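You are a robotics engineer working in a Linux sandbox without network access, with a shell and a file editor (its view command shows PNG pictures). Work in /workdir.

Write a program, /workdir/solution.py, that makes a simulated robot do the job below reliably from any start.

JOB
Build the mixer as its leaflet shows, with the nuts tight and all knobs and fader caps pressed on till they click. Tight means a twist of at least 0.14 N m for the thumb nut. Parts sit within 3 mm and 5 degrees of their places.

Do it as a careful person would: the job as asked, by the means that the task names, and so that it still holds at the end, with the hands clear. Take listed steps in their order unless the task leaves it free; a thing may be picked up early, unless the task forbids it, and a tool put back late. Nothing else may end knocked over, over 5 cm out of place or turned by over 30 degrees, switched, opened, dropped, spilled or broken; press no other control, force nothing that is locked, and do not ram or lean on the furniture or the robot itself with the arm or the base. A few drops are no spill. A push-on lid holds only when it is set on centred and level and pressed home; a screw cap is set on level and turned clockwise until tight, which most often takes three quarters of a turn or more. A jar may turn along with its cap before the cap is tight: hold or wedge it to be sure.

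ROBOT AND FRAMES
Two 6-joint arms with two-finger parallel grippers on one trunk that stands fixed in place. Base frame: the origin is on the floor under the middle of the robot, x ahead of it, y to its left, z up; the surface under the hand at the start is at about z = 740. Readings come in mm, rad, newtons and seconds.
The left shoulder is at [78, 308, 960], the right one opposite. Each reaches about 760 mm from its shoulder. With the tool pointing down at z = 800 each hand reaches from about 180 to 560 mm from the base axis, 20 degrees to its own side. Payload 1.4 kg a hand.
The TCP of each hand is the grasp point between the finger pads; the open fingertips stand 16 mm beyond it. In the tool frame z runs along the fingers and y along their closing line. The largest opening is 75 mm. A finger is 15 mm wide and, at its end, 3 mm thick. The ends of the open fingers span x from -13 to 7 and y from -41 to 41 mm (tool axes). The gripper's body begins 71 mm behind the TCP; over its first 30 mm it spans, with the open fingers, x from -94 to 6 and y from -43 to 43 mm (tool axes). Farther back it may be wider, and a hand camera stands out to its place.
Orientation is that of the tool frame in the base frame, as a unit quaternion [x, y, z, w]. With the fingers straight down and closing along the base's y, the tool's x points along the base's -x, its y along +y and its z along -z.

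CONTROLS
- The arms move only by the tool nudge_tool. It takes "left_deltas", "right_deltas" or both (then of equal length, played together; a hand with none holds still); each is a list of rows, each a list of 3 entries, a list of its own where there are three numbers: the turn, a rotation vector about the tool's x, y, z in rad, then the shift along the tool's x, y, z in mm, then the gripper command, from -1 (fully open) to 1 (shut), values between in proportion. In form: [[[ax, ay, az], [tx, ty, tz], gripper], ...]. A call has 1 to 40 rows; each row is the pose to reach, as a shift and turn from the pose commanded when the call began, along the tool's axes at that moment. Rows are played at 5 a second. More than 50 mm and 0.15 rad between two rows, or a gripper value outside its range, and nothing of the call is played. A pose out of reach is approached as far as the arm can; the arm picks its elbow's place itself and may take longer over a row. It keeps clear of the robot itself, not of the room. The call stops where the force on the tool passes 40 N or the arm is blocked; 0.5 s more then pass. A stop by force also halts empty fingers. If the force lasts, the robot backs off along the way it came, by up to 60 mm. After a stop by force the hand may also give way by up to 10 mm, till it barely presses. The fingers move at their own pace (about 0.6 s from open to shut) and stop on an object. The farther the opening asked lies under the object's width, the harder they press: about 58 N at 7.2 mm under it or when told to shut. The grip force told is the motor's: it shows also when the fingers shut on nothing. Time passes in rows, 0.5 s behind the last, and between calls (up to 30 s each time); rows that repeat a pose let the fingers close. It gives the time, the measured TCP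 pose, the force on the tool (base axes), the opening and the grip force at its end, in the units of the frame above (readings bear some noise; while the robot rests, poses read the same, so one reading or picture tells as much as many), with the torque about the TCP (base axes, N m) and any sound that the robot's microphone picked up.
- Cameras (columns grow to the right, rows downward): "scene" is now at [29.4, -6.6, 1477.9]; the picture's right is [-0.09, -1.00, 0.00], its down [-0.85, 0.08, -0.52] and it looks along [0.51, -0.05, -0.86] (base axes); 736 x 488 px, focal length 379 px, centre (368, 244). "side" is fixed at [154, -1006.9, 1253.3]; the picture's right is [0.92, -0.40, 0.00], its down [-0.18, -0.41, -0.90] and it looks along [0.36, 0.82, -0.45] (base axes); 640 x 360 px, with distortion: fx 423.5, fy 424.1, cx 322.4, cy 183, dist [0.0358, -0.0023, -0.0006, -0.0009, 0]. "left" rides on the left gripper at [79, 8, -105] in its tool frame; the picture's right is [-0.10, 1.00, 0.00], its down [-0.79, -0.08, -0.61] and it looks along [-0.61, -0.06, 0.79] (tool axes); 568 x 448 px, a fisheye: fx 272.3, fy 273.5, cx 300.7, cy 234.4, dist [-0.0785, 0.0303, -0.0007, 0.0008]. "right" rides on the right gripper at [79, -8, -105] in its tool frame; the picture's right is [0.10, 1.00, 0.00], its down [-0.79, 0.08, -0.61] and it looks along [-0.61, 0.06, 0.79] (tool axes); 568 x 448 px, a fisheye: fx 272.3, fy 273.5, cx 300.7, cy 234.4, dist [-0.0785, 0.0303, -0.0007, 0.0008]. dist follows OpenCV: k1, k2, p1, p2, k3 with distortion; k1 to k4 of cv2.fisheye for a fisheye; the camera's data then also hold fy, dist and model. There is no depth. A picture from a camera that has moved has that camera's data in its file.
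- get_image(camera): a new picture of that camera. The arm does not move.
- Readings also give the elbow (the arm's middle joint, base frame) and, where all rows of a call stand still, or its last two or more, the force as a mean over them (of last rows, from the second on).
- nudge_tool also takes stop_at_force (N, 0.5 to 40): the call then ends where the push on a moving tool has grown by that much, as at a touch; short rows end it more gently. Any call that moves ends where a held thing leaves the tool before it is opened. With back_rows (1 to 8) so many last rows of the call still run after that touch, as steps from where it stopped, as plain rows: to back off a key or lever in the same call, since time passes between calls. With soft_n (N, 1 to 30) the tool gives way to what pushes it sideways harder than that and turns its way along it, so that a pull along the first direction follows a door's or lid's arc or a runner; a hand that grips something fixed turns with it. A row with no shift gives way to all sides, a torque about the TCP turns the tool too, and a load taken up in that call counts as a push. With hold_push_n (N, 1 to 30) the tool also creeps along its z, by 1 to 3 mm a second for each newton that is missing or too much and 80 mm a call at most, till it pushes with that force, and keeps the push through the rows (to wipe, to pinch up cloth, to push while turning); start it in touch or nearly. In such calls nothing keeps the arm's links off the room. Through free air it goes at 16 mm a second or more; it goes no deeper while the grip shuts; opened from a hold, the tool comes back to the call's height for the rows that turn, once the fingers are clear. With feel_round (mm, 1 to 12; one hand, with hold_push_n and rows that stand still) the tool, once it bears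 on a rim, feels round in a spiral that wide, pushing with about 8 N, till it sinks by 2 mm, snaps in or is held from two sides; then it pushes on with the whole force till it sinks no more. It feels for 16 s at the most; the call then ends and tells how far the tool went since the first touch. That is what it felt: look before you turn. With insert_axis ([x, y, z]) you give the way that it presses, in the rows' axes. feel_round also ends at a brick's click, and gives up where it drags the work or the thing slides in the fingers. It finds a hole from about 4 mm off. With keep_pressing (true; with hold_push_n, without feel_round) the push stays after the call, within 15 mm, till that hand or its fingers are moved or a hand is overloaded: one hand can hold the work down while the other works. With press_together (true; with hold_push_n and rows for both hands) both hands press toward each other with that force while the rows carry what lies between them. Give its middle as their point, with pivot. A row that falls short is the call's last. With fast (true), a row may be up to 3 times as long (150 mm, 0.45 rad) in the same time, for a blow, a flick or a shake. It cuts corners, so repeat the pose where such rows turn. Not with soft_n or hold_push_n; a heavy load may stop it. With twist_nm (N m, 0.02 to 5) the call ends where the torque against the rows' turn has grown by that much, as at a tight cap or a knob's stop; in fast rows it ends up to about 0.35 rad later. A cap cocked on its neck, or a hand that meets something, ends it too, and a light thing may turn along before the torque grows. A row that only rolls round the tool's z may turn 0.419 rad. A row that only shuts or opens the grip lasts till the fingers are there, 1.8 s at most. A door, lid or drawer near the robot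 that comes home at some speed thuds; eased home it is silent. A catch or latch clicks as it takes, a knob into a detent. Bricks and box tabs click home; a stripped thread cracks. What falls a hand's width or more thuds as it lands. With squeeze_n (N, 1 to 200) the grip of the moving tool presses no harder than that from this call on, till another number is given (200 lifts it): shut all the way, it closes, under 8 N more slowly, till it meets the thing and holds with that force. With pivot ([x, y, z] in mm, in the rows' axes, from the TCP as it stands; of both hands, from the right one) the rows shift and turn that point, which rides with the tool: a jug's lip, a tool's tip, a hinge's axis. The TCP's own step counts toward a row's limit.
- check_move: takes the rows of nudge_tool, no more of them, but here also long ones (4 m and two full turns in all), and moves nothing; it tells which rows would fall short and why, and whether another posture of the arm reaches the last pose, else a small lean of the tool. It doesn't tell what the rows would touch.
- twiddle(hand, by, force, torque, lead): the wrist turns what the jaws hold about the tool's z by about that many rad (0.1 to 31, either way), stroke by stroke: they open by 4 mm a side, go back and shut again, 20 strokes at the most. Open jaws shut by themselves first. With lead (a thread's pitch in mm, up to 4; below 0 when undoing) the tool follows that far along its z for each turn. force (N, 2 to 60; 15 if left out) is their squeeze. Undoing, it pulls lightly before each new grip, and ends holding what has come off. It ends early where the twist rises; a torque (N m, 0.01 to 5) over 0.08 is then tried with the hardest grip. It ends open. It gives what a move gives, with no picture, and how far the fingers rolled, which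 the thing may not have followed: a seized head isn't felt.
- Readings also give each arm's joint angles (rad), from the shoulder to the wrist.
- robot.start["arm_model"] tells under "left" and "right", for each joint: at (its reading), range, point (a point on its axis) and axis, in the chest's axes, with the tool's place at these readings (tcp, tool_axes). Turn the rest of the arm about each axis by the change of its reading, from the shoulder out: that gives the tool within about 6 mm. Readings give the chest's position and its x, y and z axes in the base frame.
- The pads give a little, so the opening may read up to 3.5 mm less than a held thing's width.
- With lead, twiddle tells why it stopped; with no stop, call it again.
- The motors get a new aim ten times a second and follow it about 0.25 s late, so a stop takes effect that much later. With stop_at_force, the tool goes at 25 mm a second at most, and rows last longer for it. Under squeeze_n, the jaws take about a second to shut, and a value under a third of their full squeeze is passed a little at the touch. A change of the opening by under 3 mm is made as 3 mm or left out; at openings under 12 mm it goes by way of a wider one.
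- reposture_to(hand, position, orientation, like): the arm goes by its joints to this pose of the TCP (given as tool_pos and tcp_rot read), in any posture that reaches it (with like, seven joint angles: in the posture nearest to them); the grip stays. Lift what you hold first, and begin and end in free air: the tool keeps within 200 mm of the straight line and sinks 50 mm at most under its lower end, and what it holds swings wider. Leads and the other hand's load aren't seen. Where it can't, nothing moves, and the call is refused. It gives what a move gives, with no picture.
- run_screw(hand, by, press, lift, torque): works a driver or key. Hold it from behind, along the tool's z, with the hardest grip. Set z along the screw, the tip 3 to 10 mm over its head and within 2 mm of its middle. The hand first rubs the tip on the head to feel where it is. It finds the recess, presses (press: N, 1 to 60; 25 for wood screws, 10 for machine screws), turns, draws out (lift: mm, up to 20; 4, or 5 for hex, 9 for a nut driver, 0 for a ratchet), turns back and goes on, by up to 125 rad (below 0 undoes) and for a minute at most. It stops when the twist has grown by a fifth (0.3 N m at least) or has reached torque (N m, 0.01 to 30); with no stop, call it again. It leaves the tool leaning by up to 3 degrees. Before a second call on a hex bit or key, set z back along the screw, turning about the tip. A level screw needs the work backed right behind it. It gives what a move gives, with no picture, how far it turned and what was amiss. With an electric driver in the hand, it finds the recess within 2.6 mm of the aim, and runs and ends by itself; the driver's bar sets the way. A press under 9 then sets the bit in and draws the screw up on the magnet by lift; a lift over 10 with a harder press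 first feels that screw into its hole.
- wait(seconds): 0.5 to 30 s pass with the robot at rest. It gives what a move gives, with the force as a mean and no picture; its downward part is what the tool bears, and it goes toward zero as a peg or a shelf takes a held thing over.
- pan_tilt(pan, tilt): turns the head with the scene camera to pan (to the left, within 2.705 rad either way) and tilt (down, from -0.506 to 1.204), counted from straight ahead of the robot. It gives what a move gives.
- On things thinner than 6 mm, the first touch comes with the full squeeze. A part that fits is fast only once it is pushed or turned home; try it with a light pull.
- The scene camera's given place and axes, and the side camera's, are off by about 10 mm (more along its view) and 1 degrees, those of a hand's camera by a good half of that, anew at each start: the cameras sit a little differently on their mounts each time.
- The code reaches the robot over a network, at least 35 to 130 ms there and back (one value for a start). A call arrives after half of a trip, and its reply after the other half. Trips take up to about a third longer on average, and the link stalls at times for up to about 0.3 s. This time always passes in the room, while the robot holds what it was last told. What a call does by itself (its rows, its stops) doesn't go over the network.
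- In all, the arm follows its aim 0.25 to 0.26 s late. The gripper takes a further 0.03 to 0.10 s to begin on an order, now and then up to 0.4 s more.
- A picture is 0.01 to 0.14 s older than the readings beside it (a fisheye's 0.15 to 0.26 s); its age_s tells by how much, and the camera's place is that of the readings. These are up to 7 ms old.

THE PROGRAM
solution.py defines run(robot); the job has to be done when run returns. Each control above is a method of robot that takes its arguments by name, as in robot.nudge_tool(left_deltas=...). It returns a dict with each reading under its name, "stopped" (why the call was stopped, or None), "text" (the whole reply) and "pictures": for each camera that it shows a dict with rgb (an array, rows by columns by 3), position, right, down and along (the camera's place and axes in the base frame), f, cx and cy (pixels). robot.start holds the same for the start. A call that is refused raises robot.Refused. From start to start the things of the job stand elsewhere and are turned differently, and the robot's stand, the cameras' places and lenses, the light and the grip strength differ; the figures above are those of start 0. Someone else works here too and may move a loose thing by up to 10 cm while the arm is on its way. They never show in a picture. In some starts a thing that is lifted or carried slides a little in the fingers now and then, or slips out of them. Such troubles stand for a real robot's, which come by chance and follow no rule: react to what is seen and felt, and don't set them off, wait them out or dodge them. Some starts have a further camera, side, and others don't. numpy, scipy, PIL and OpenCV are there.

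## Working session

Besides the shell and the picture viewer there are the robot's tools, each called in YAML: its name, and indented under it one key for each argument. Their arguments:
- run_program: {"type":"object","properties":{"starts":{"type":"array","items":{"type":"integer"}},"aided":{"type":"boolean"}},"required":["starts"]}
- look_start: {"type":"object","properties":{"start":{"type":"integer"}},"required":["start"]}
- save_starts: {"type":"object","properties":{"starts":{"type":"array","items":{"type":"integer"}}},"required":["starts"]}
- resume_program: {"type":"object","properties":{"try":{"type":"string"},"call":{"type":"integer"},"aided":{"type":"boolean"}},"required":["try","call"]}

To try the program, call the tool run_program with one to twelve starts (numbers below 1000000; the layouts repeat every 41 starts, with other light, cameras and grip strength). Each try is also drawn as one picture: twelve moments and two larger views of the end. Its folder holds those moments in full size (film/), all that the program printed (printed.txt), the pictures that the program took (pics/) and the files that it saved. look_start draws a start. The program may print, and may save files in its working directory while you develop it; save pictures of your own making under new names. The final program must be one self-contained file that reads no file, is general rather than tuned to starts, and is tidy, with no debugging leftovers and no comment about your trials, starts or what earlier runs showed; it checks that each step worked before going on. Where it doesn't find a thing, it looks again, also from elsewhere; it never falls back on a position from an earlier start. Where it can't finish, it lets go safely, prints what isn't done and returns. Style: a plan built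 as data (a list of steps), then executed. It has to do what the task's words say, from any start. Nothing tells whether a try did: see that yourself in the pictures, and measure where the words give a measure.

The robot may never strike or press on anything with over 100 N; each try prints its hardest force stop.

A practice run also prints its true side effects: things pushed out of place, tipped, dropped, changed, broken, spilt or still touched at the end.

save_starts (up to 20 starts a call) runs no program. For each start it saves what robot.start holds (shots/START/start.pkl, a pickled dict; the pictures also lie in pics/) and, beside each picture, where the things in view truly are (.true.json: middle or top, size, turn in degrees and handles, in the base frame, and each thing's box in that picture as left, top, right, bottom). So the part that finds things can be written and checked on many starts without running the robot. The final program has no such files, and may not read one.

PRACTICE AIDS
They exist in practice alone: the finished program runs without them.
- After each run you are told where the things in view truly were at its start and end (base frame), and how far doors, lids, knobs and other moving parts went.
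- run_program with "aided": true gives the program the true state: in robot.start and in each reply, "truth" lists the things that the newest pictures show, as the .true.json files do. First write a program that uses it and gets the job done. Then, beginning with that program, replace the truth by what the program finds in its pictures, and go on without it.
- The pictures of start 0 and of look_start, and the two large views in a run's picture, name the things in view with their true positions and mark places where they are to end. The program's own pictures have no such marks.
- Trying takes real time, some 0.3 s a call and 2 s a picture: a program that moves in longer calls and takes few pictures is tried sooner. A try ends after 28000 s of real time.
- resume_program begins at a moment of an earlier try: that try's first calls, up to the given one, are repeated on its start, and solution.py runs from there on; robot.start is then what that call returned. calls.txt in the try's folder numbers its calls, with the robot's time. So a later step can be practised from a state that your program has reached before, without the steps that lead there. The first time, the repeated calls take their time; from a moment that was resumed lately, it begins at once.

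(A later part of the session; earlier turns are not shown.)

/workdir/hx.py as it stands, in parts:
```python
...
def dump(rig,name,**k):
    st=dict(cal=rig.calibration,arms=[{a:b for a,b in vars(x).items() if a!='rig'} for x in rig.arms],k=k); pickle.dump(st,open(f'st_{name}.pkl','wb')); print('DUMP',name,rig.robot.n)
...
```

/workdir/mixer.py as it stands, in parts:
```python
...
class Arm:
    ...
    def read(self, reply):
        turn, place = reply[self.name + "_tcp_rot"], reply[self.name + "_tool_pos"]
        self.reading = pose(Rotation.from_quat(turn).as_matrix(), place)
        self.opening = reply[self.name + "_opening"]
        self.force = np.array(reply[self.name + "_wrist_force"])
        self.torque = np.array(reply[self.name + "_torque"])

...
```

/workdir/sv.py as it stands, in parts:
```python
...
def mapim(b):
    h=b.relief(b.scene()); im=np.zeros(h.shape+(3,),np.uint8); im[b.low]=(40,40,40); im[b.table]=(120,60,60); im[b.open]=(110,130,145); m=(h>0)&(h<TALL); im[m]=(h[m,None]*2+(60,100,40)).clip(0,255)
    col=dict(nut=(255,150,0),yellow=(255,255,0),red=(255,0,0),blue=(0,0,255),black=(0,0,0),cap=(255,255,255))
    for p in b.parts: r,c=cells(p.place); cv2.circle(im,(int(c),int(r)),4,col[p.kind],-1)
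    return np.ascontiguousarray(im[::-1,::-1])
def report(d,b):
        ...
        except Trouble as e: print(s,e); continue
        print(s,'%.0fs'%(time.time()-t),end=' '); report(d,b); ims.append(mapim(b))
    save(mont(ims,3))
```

run_program:
  starts: [1,4,7,10,12,17,13,24]
  aided: true

```text
start 1: the program ran to its end; ended at 21 s after 22 calls; force stops 0; side effects: none; picture: runs/017_start1/film.png
truly, at the start (base frame, mm): mixer case middle [572.0, 108.0, 770.0], turned -79.0 degrees; channel card middle [529.0, 442.0, 776.0], turned -90.0 degrees; channel card middle [528.0, 310.0, 776.0], turned -90.0 degrees; channel card middle [528.0, 398.0, 776.0], turned -90.0 degrees; main card middle [528.0, 354.0, 776.0], turned -90.0 degrees; faceplate middle [541.0, -284.0, 758.0], turned -98.0 degrees; thumb nut middle [703.0, 504.0, 746.0], turned -38.0 degrees; thumb nut middle [343.0, 424.0, 746.0], turned 132.0 degrees; thumb nut middle [374.0, 194.0, 746.0], turned -152.0 degrees; thumb nut middle [337.0, -208.0, 746.0], turned -106.0 degrees; red knob middle [327.0, 269.0, 749.0], turned 23.0 degrees; red knob middle [419.0, 278.0, 749.0], turned -171.0 degrees; red knob middle [378.0, -21.0, 749.0], turned 4.0 degrees; blue knob middle [557.0, 506.0, 749.0], turned -95.0 degrees; blue knob middle [590.0, -108.0, 749.0], turned -139.0 degrees; blue knob middle [388.0, 361.0, 749.0], turned 122.0 degrees
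truly, at the end (base frame, mm): mixer case middle [572.0, 108.0, 770.0], turned -79.0 degrees; channel card middle [529.0, 442.0, 776.0], turned -90.0 degrees; channel card middle [528.0, 310.0, 776.0], turned -90.0 degrees; channel card middle [528.0, 398.0, 776.0], turned -90.0 degrees; main card middle [528.0, 354.0, 776.0], turned -90.0 degrees; faceplate middle [541.0, -284.0, 758.0], turned -98.0 degrees; thumb nut middle [703.0, 504.0, 746.0], turned -38.0 degrees; thumb nut middle [343.0, 424.0, 746.0], turned 132.0 degrees; thumb nut middle [374.0, 194.0, 746.0], turned -152.0 degrees; thumb nut middle [337.0, -208.0, 746.0], turned -106.0 degrees; red knob middle [327.0, 269.0, 749.0], turned 23.0 degrees; red knob middle [419.0, 278.0, 749.0], turned -171.0 degrees; red knob middle [378.0, -21.0, 749.0], turned 4.0 degrees; blue knob middle [557.0, 506.0, 749.0], turned -95.0 degrees; blue knob middle [590.0, -108.0, 749.0], turned -139.0 degrees; blue knob middle [388.0, 361.0, 749.0], turned 122.0 degrees

start 4: the program ran to its end; ended at 20 s after 22 calls; force stops 0; side effects: none; picture: runs/017_start4/film.png
truly, at the start (base frame, mm): mixer case middle [675.0, -14.0, 770.0], turned -95.0 degrees; channel card middle [650.0, 355.0, 776.0], turned -89.0 degrees; channel card middle [653.0, 223.0, 776.0], turned -89.0 degrees; channel card middle [651.0, 311.0, 776.0], turned -89.0 degrees; main card middle [652.0, 267.0, 776.0], turned -89.0 degrees; faceplate middle [760.0, -406.0, 758.0], turned 40.0 degrees; thumb nut middle [444.0, 172.0, 746.0], turned -15.0 degrees; thumb nut middle [479.0, 123.0, 746.0], turned 175.0 degrees; thumb nut middle [439.0, 23.0, 746.0], turned 36.0 degrees; thumb nut middle [451.0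, -285.0, 746.0], turned 57.0 degrees; red knob middle [427.0, 128.0, 749.0], turned 143.0 degrees; red knob middle [532.0, 392.0, 749.0], turned 116.0 degrees; red knob middle [493.0, -247.0, 749.0], turned -136.0 degrees; blue knob middle [440.0, -162.0, 749.0], turned 127.0 degrees; blue knob middle [521.0, -59.0, 749.0], turned -40.0 degrees; blue knob middle [444.0, -49.0, 749.0], turned 83.0 degrees
truly, at the end (base frame, mm): mixer case middle [675.0, -14.0, 770.0], turned -95.0 degrees; channel card middle [650.0, 355.0, 776.0], turned -89.0 degrees; channel card middle [653.0, 223.0, 776.0], turned -89.0 degrees; channel card middle [651.0, 311.0, 776.0], turned -89.0 degrees; main card middle [652.0, 267.0, 776.0], turned -89.0 degrees; faceplate middle [760.0, -406.0, 758.0], turned 40.0 degrees; thumb nut middle [444.0, 172.0, 746.0], turned -15.0 degrees; thumb nut middle [479.0, 123.0, 746.0], turned 175.0 degrees; thumb nut middle [439.0, 23.0, 746.0], turned 36.0 degrees; thumb nut middle [451.0, -285.0, 746.0], turned 57.0 degrees; red knob middle [427.0, 128.0, 749.0], turned 143.0 degrees; red knob middle [532.0, 392.0, 749.0], turned 116.0 degrees; red knob middle [493.0, -247.0, 749.0], turned -136.0 degrees; blue knob middle [440.0, -162.0, 749.0], turned 127.0 degrees; blue knob middle [521.0, -59.0, 749.0], turned -40.0 degrees; blue knob middle [444.0, -49.0, 749.0], turned 83.0 degrees

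start 7: the program ran to its end; ended at 20 s after 22 calls; force stops 0; side effects: none; picture: runs/017_start7/film.png
truly, at the start (base frame, mm): mixer case middle [596.0, 14.0, 770.0], turned -89.0 degrees; channel card middle [579.0, 363.0, 776.0], turned -92.0 degrees; channel card middle [574.0, 231.0, 776.0], turned -92.0 degrees; channel card middle [578.0, 319.0, 776.0], turned -92.0 degrees; main card middle [576.0, 275.0, 776.0], turned -92.0 degrees; faceplate middle [744.0, -406.0, 758.0], turned -95.0 degrees; thumb nut middle [454.0, 222.0, 746.0], turned -88.0 degrees; thumb nut middle [401.0, 208.0, 746.0], turned 56.0 degrees; thumb nut middle [452.0, -88.0, 746.0], turned 82.0 degrees; thumb nut middle [475.0, -354.0, 746.0], turned 153.0 degrees; red knob middle [382.0, 113.0, 749.0], turned -2.0 degrees; red knob middle [380.0, 261.0, 749.0], turned 33.0 degrees; red knob middle [402.0, -167.0, 749.0], turned -149.0 degrees; blue knob middle [697.0, 328.0, 749.0], turned -92.0 degrees; blue knob middle [500.0, -158.0, 749.0], turned -164.0 degrees; blue knob middle [429.0, 103.0, 749.0], turned 170.0 degrees
truly, at the end (base frame, mm): mixer case middle [596.0, 14.0, 770.0], turned -89.0 degrees; channel card middle [579.0, 363.0, 776.0], turned -92.0 degrees; channel card middle [574.0, 231.0, 776.0], turned -92.0 degrees; channel card middle [578.0, 319.0, 776.0], turned -92.0 degrees; main card middle [576.0, 275.0, 776.0], turned -92.0 degrees; faceplate middle [744.0, -406.0, 758.0], turned -95.0 degrees; thumb nut middle [454.0, 222.0, 746.0], turned -88.0 degrees; thumb nut middle [401.0, 208.0, 746.0], turned 56.0 degrees; thumb nut middle [452.0, -88.0, 746.0], turned 82.0 degrees; thumb nut middle [475.0, -354.0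, 746.0], turned 153.0 degrees; red knob middle [382.0, 113.0, 749.0], turned -2.0 degrees; red knob middle [380.0, 261.0, 749.0], turned 33.0 degrees; red knob middle [402.0, -167.0, 749.0], turned -149.0 degrees; blue knob middle [697.0, 328.0, 749.0], turned -92.0 degrees; blue knob middle [500.0, -158.0, 749.0], turned -164.0 degrees; blue knob middle [429.0, 103.0, 749.0], turned 170.0 degrees

start 10: the program ran to its end; ended at 22 s after 22 calls; force stops 0; side effects: none; picture: runs/017_start10/film.png
truly, at the start (base frame, mm): mixer case middle [622.0, 4.0, 770.0], turned 76.0 degrees; channel card middle [627.0, 383.0, 776.0], turned -75.0 degrees; channel card middle [661.0, 255.0, 776.0], turned -75.0 degrees; channel card middle [639.0, 340.0, 776.0], turned -75.0 degrees; main card middle [650.0, 298.0, 776.0], turned -75.0 degrees; faceplate middle [673.0, -339.0, 758.0], turned -117.0 degrees; thumb nut middle [406.0, 168.0, 746.0], turned -79.0 degrees; thumb nut middle [463.0, 183.0, 746.0], turned -93.0 degrees; thumb nut middle [499.0, -210.0, 746.0], turned 146.0 degrees; thumb nut middle [501.0, -269.0, 746.0], turned -100.0 degrees; red knob middle [375.0, 292.0, 749.0], turned -67.0 degrees; red knob middle [508.0, 349.0, 749.0], turned -15.0 degrees; red knob middle [508.0, -319.0, 749.0], turned 105.0 degrees; blue knob middle [507.0, 429.0, 749.0], turned 22.0 degrees; blue knob middle [492.0, -382.0, 749.0], turned -76.0 degrees; blue knob middle [523.0, 476.0, 749.0], turned -145.0 degrees
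truly, at the end (base frame, mm): mixer case middle [622.0, 4.0, 770.0], turned 76.0 degrees; channel card middle [627.0, 383.0, 776.0], turned -75.0 degrees; channel card middle [661.0, 255.0, 776.0], turned -75.0 degrees; channel card middle [639.0, 340.0, 776.0], turned -75.0 degrees; main card middle [650.0, 298.0, 776.0], turned -75.0 degrees; faceplate middle [673.0, -339.0, 758.0], turned -117.0 degrees; thumb nut middle [406.0, 168.0, 746.0], turned -79.0 degrees; thumb nut middle [463.0, 183.0, 746.0], turned -93.0 degrees; thumb nut middle [499.0, -210.0, 746.0], turned 146.0 degrees; thumb nut middle [501.0, -269.0, 746.0], turned -100.0 degrees; red knob middle [375.0, 292.0, 749.0], turned -67.0 degrees; red knob middle [508.0, 349.0, 749.0], turned -15.0 degrees; red knob middle [508.0, -319.0, 749.0], turned 105.0 degrees; blue knob middle [507.0, 429.0, 749.0], turned 22.0 degrees; blue knob middle [492.0, -382.0, 749.0], turned -76.0 degrees; blue knob middle [523.0, 476.0, 749.0], turned -145.0 degrees

start 12: the program ran to its end; ended at 20 s after 22 calls; force stops 0; side effects: none; picture: runs/017_start12/film.png
truly, at the start (base frame, mm): mixer case middle [557.0, -74.0, 770.0], turned -88.0 degrees; channel card middle [522.0, 289.0, 776.0], turned -85.0 degrees; channel card middle [534.0, 157.0, 776.0], turned -85.0 degrees; channel card middle [526.0, 245.0, 776.0], turned -85.0 degrees; main card middle [530.0, 201.0, 776.0], turned -85.0 degrees; faceplate middle [552.0, -402.0, 758.0], turned -111.0 degrees; thumb nut middle [377.0, 110.0, 746.0], turned -3.0 degrees; thumb nut middle [385.0, 226.0, 746.0], turned 6.0 degrees; thumb nut middle [425.0, -152.0, 746.0], turned 141.0 degrees; thumb nut middle [385.0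, -428.0, 746.0], turned -53.0 degrees; red knob middle [328.0, -131.0, 749.0], turned -41.0 degrees; red knob middle [335.0, 232.0, 749.0], turned -178.0 degrees; red knob middle [344.0, -357.0, 749.0], turned 55.0 degrees; blue knob middle [379.0, 338.0, 749.0], turned 106.0 degrees; blue knob middle [347.0, 56.0, 749.0], turned 17.0 degrees; blue knob middle [391.0, 38.0, 749.0], turned 29.0 degrees
truly, at the end (base frame, mm): mixer case middle [557.0, -74.0, 770.0], turned -88.0 degrees; channel card middle [522.0, 289.0, 776.0], turned -85.0 degrees; channel card middle [534.0, 157.0, 776.0], turned -85.0 degrees; channel card middle [526.0, 245.0, 776.0], turned -85.0 degrees; main card middle [530.0, 201.0, 776.0], turned -85.0 degrees; faceplate middle [552.0, -402.0, 758.0], turned -111.0 degrees; thumb nut middle [377.0, 110.0, 746.0], turned -3.0 degrees; thumb nut middle [385.0, 226.0, 746.0], turned 6.0 degrees; thumb nut middle [425.0, -152.0, 746.0], turned 141.0 degrees; thumb nut middle [385.0, -428.0, 746.0], turned -53.0 degrees; red knob middle [328.0, -131.0, 749.0], turned -41.0 degrees; red knob middle [335.0, 232.0, 749.0], turned -178.0 degrees; red knob middle [344.0, -357.0, 749.0], turned 55.0 degrees; blue knob middle [379.0, 338.0, 749.0], turned 106.0 degrees; blue knob middle [347.0, 56.0, 749.0], turned 17.0 degrees; blue knob middle [391.0, 38.0, 749.0], turned 29.0 degrees

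start 17: the program ran to its end; ended at 20 s after 22 calls; force stops 0; side effects: none; picture: runs/017_start17/film.png
truly, at the start (base frame, mm): mixer case middle [559.0, 60.0, 770.0], turned -91.0 degrees; channel card middle [546.0, 378.0, 776.0], turned -92.0 degrees; channel card middle [542.0, 246.0, 776.0], turned -92.0 degrees; channel card middle [544.0, 334.0, 776.0], turned -92.0 degrees; main card middle [543.0, 290.0, 776.0], turned -92.0 degrees; faceplate middle [632.0, -354.0, 758.0], turned -172.0 degrees; thumb nut middle [389.0, 369.0, 746.0], turned -126.0 degrees; thumb nut middle [570.0, 433.0, 746.0], turned -171.0 degrees; thumb nut middle [417.0, -314.0, 746.0], turned 88.0 degrees; thumb nut middle [460.0, -378.0, 746.0], turned 3.0 degrees; red knob middle [627.0, 451.0, 749.0], turned -26.0 degrees; red knob middle [423.0, 148.0, 749.0], turned 76.0 degrees; red knob middle [421.0, -84.0, 749.0], turned 105.0 degrees; blue knob middle [425.0, 84.0, 749.0], turned 39.0 degrees; blue knob middle [645.0, -167.0, 749.0], turned -52.0 degrees; blue knob middle [384.0, -98.0, 749.0], turned -172.0 degrees
truly, at the end (base frame, mm): mixer case middle [559.0, 60.0, 770.0], turned -91.0 degrees; channel card middle [546.0, 378.0, 776.0], turned -92.0 degrees; channel card middle [542.0, 246.0, 776.0], turned -92.0 degrees; channel card middle [544.0, 334.0, 776.0], turned -92.0 degrees; main card middle [543.0, 290.0, 776.0], turned -92.0 degrees; faceplate middle [632.0, -354.0, 758.0], turned -172.0 degrees; thumb nut middle [389.0, 369.0, 746.0], turned -126.0 degrees; thumb nut middle [570.0, 433.0, 746.0], turned -171.0 degrees; thumb nut middle [417.0, -314.0, 746.0], turned 88.0 degrees; thumb nut middle [460.0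, -378.0, 746.0], turned 3.0 degrees; red knob middle [627.0, 451.0, 749.0], turned -26.0 degrees; red knob middle [423.0, 148.0, 749.0], turned 76.0 degrees; red knob middle [421.0, -84.0, 749.0], turned 105.0 degrees; blue knob middle [425.0, 84.0, 749.0], turned 39.0 degrees; blue knob middle [645.0, -167.0, 749.0], turned -52.0 degrees; blue knob middle [384.0, -98.0, 749.0], turned -172.0 degrees

start 13: the program ran to its end; ended at 19 s after 22 calls; force stops 0; side effects: none; picture: runs/017_start13/film.png
truly, at the start (base frame, mm): mixer case middle [631.0, -100.0, 770.0], turned -95.0 degrees; channel card middle [648.0, 297.0, 776.0], turned -124.0 degrees; channel card middle [573.0, 188.0, 776.0], turned -124.0 degrees; channel card middle [623.0, 261.0, 776.0], turned -124.0 degrees; main card middle [598.0, 225.0, 776.0], turned -124.0 degrees; faceplate middle [679.0, -403.0, 758.0], turned -13.0 degrees; thumb nut middle [433.0, 85.0, 746.0], turned 173.0 degrees; thumb nut middle [499.0, 53.0, 746.0], turned -138.0 degrees; thumb nut middle [402.0, -206.0, 746.0], turned -174.0 degrees; thumb nut middle [398.0, -135.0, 746.0], turned 178.0 degrees; red knob middle [451.0, 154.0, 749.0], turned 100.0 degrees; red knob middle [451.0, -194.0, 749.0], turned -59.0 degrees; red knob middle [408.0, -30.0, 749.0], turned 132.0 degrees; blue knob middle [426.0, 217.0, 749.0], turned 159.0 degrees; blue knob middle [446.0, 22.0, 749.0], turned -101.0 degrees; blue knob middle [389.0, 276.0, 749.0], turned 137.0 degrees
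truly, at the end (base frame, mm): mixer case middle [631.0, -100.0, 770.0], turned -95.0 degrees; channel card middle [648.0, 297.0, 776.0], turned -124.0 degrees; channel card middle [573.0, 188.0, 776.0], turned -124.0 degrees; channel card middle [623.0, 261.0, 776.0], turned -124.0 degrees; main card middle [598.0, 225.0, 776.0], turned -124.0 degrees; faceplate middle [679.0, -403.0, 758.0], turned -13.0 degrees; thumb nut middle [433.0, 85.0, 746.0], turned 173.0 degrees; thumb nut middle [499.0, 53.0, 746.0], turned -138.0 degrees; thumb nut middle [402.0, -206.0, 746.0], turned -174.0 degrees; thumb nut middle [398.0, -135.0, 746.0], turned 178.0 degrees; red knob middle [451.0, 154.0, 749.0], turned 100.0 degrees; red knob middle [451.0, -194.0, 749.0], turned -59.0 degrees; red knob middle [408.0, -30.0, 749.0], turned 132.0 degrees; blue knob middle [426.0, 217.0, 749.0], turned 159.0 degrees; blue knob middle [446.0, 22.0, 749.0], turned -101.0 degrees; blue knob middle [389.0, 276.0, 749.0], turned 137.0 degrees

start 24: the program ran to its end; ended at 19 s after 22 calls; force stops 0; side effects: none; picture: runs/017_start24/film.png
truly, at the start (base frame, mm): mixer case middle [541.0, -95.0, 770.0], turned 91.0 degrees; channel card middle [566.0, 287.0, 776.0], turned -105.0 degrees; channel card middle [531.0, 159.0, 776.0], turned -105.0 degrees; channel card middle [554.0, 244.0, 776.0], turned -105.0 degrees; main card middle [543.0, 202.0, 776.0], turned -105.0 degrees; faceplate middle [578.0, -443.0, 758.0], turned 109.0 degrees; thumb nut middle [284.0, 78.0, 746.0], turned -12.0 degrees; thumb nut middle [325.0, 116.0, 746.0], turned 163.0 degrees; thumb nut middle [385.0, -111.0, 746.0], turned 64.0 degrees; thumb nut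 middle [328.0, -355.0, 746.0], turned -171.0 degrees; red knob middle [328.0, -25.0, 749.0], turned -136.0 degrees; red knob middle [377.0, 138.0, 749.0], turned -96.0 degrees; red knob middle [388.0, -291.0, 749.0], turned -106.0 degrees; blue knob middle [329.0, 34.0, 749.0], turned 124.0 degrees; blue knob middle [373.0, -229.0, 749.0], turned 35.0 degrees; blue knob middle [328.0, 249.0, 749.0], turned -60.0 degrees
truly, at the end (base frame, mm): mixer case middle [541.0, -95.0, 770.0], turned 91.0 degrees; channel card middle [566.0, 287.0, 776.0], turned -105.0 degrees; channel card middle [531.0, 159.0, 776.0], turned -105.0 degrees; channel card middle [554.0, 244.0, 776.0], turned -105.0 degrees; main card middle [543.0, 202.0, 776.0], turned -105.0 degrees; faceplate middle [578.0, -443.0, 758.0], turned 109.0 degrees; thumb nut middle [284.0, 78.0, 746.0], turned -12.0 degrees; thumb nut middle [325.0, 116.0, 746.0], turned 163.0 degrees; thumb nut middle [385.0, -111.0, 746.0], turned 64.0 degrees; thumb nut middle [328.0, -355.0, 746.0], turned -171.0 degrees; red knob middle [328.0, -25.0, 749.0], turned -136.0 degrees; red knob middle [377.0, 138.0, 749.0], turned -96.0 degrees; red knob middle [388.0, -291.0, 749.0], turned -106.0 degrees; blue knob middle [329.0, 34.0, 749.0], turned 124.0 degrees; blue knob middle [373.0, -229.0, 749.0], turned 35.0 degrees; blue knob middle [328.0, 249.0, 749.0], turned -60.0 degrees
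```

```bash
cd /workdir; cat >> sv.py <<'E'
E
python3 - <<'E'
s=open('/workdir/sv.py').read()
s=s.replace("report(d,b); ims.append(mapim(b))","report(d,b); ims.append(mapim(b)); pickle.dump({k:v for k,v in vars(b).items() if k!='rig'},open(f'/workdir/v/bench{s}.pkl','wb'))")
open('/workdir/sv.py','w').write(s)
E
export OMP_NUM_THREADS=1; python3 sv.py 017
```

```text
1 19s rack [ 2. -1.] -0.0; case [ 2. -1.] -0.5; plate [ 1. -0.] -0.5; {'nut': [1.0, 1.8, 0.4], 'red': [4.6, 4.9, 1.9], 'blue': [2.1, 3.3, 1.8, 0.1], 'yellow': [5.4], 'black': [3.4], 'cap': [4.1, 3.2, 1.0]}
  MISS nut [337.0, -208.0, 746.0] 402
10 15s rack [ 0. -7.] -1.4; case [-5. -7.] -1.2; plate [-8. -9.] -0.9; {'nut': [3.3, 1.4, 2.0, 2.4], 'red': [4.3, 3.5, 3.0], 'blue': [3.4, 2.4, 2.4], 'yellow': [3.7], 'black': [3.5], 'cap': [5.1, 4.2, 5.4]}
12 15s rack [-16.  32.] 4.2; case [ 4. 35.] 4.0; plate [28. 35.] 3.6; {'nut': [2.1, 1.3, 1.2], 'red': [3.6, 2.2, 1.7], 'blue': [4.6, 2.6, 1.5], 'yellow': [4.2], 'black': [1.3], 'cap': [3.9, 3.7, 4.6]}
  MISS nut [385.0, 226.0, 746.0] 27
  MISS nut [425.0, -152.0, 746.0] 28
  MISS nut [385.0, -428.0, 746.0] 306
  MISS red [335.0, 232.0, 749.0] 26
  MISS red [344.0, -357.0, 749.0] 31
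  MISS blue [379.0, 338.0, 749.0] 33
13 14s rack [ -6. -13.] -1.8; case [-13. -12.] -1.1; plate [-18. -15.] -1.8; {'nut': [1.3, 1.0], 'red': [6.0, 5.7, 5.0], 'blue': [4.9, 5.8, 3.1], 'yellow': [4.7], 'black': [3.4], 'cap': [4.4, 2.9, 4.5]}
  MISS nut [499.0, 53.0, 746.0] 78
  MISS nut [402.0, -206.0, 746.0] 67
17 16s rack [-19.   4.] 0.3; case [-19.   4.] -0.3; plate [-16.   2.] 0.5; {'nut': [1.7, 1.6, 2.1, 0.6], 'red': [5.6, 5.5, 1.2], 'blue': [4.4, 3.7, 2.2], 'yellow': [5.3], 'black': [4.2], 'cap': [5.1, 3.7, 0.8]}
24 18s rack [-13. -11.] -1.2; case [-17. -11.] -0.7; plate [-21. -12.] -0.5; {'nut': [3.0, 2.2, 0.7], 'red': [4.9, 4.8, 6.0], 'blue': [3.2, 2.6, 1.2], 'yellow': [5.6], 'black': [2.6], 'cap': [5.3, 3.8, 1.3]}
  MISS nut [328.0, -355.0, 746.0] 240
4 14s rack [ 6. -6.] -0.2; case [ 4. -6.] -0.4; plate [ 4. -7.] -0.6; {'nut': [2.9, 2.2, 2.7, 1.1], 'red': [5.4, 4.8, 2.5], 'blue': [5.3, 5.9, 4.3], 'yellow': [4.0], 'black': [1.8], 'cap': [4.5, 4.4, 3.3]}
7 15s rack [-5. -3.] -0.6; case [-6. -3.] -0.2; plate [-4. -5.] 0.2; {'nut': [4.2, 2.2, 2.1, 1.2], 'red': [6.2, 4.8, 4.2], 'blue': [4.6, 5.0, 0.7], 'yellow': [3.4], 'black': [4.1], 'cap': [4.3, 1.9, 3.2]}
```

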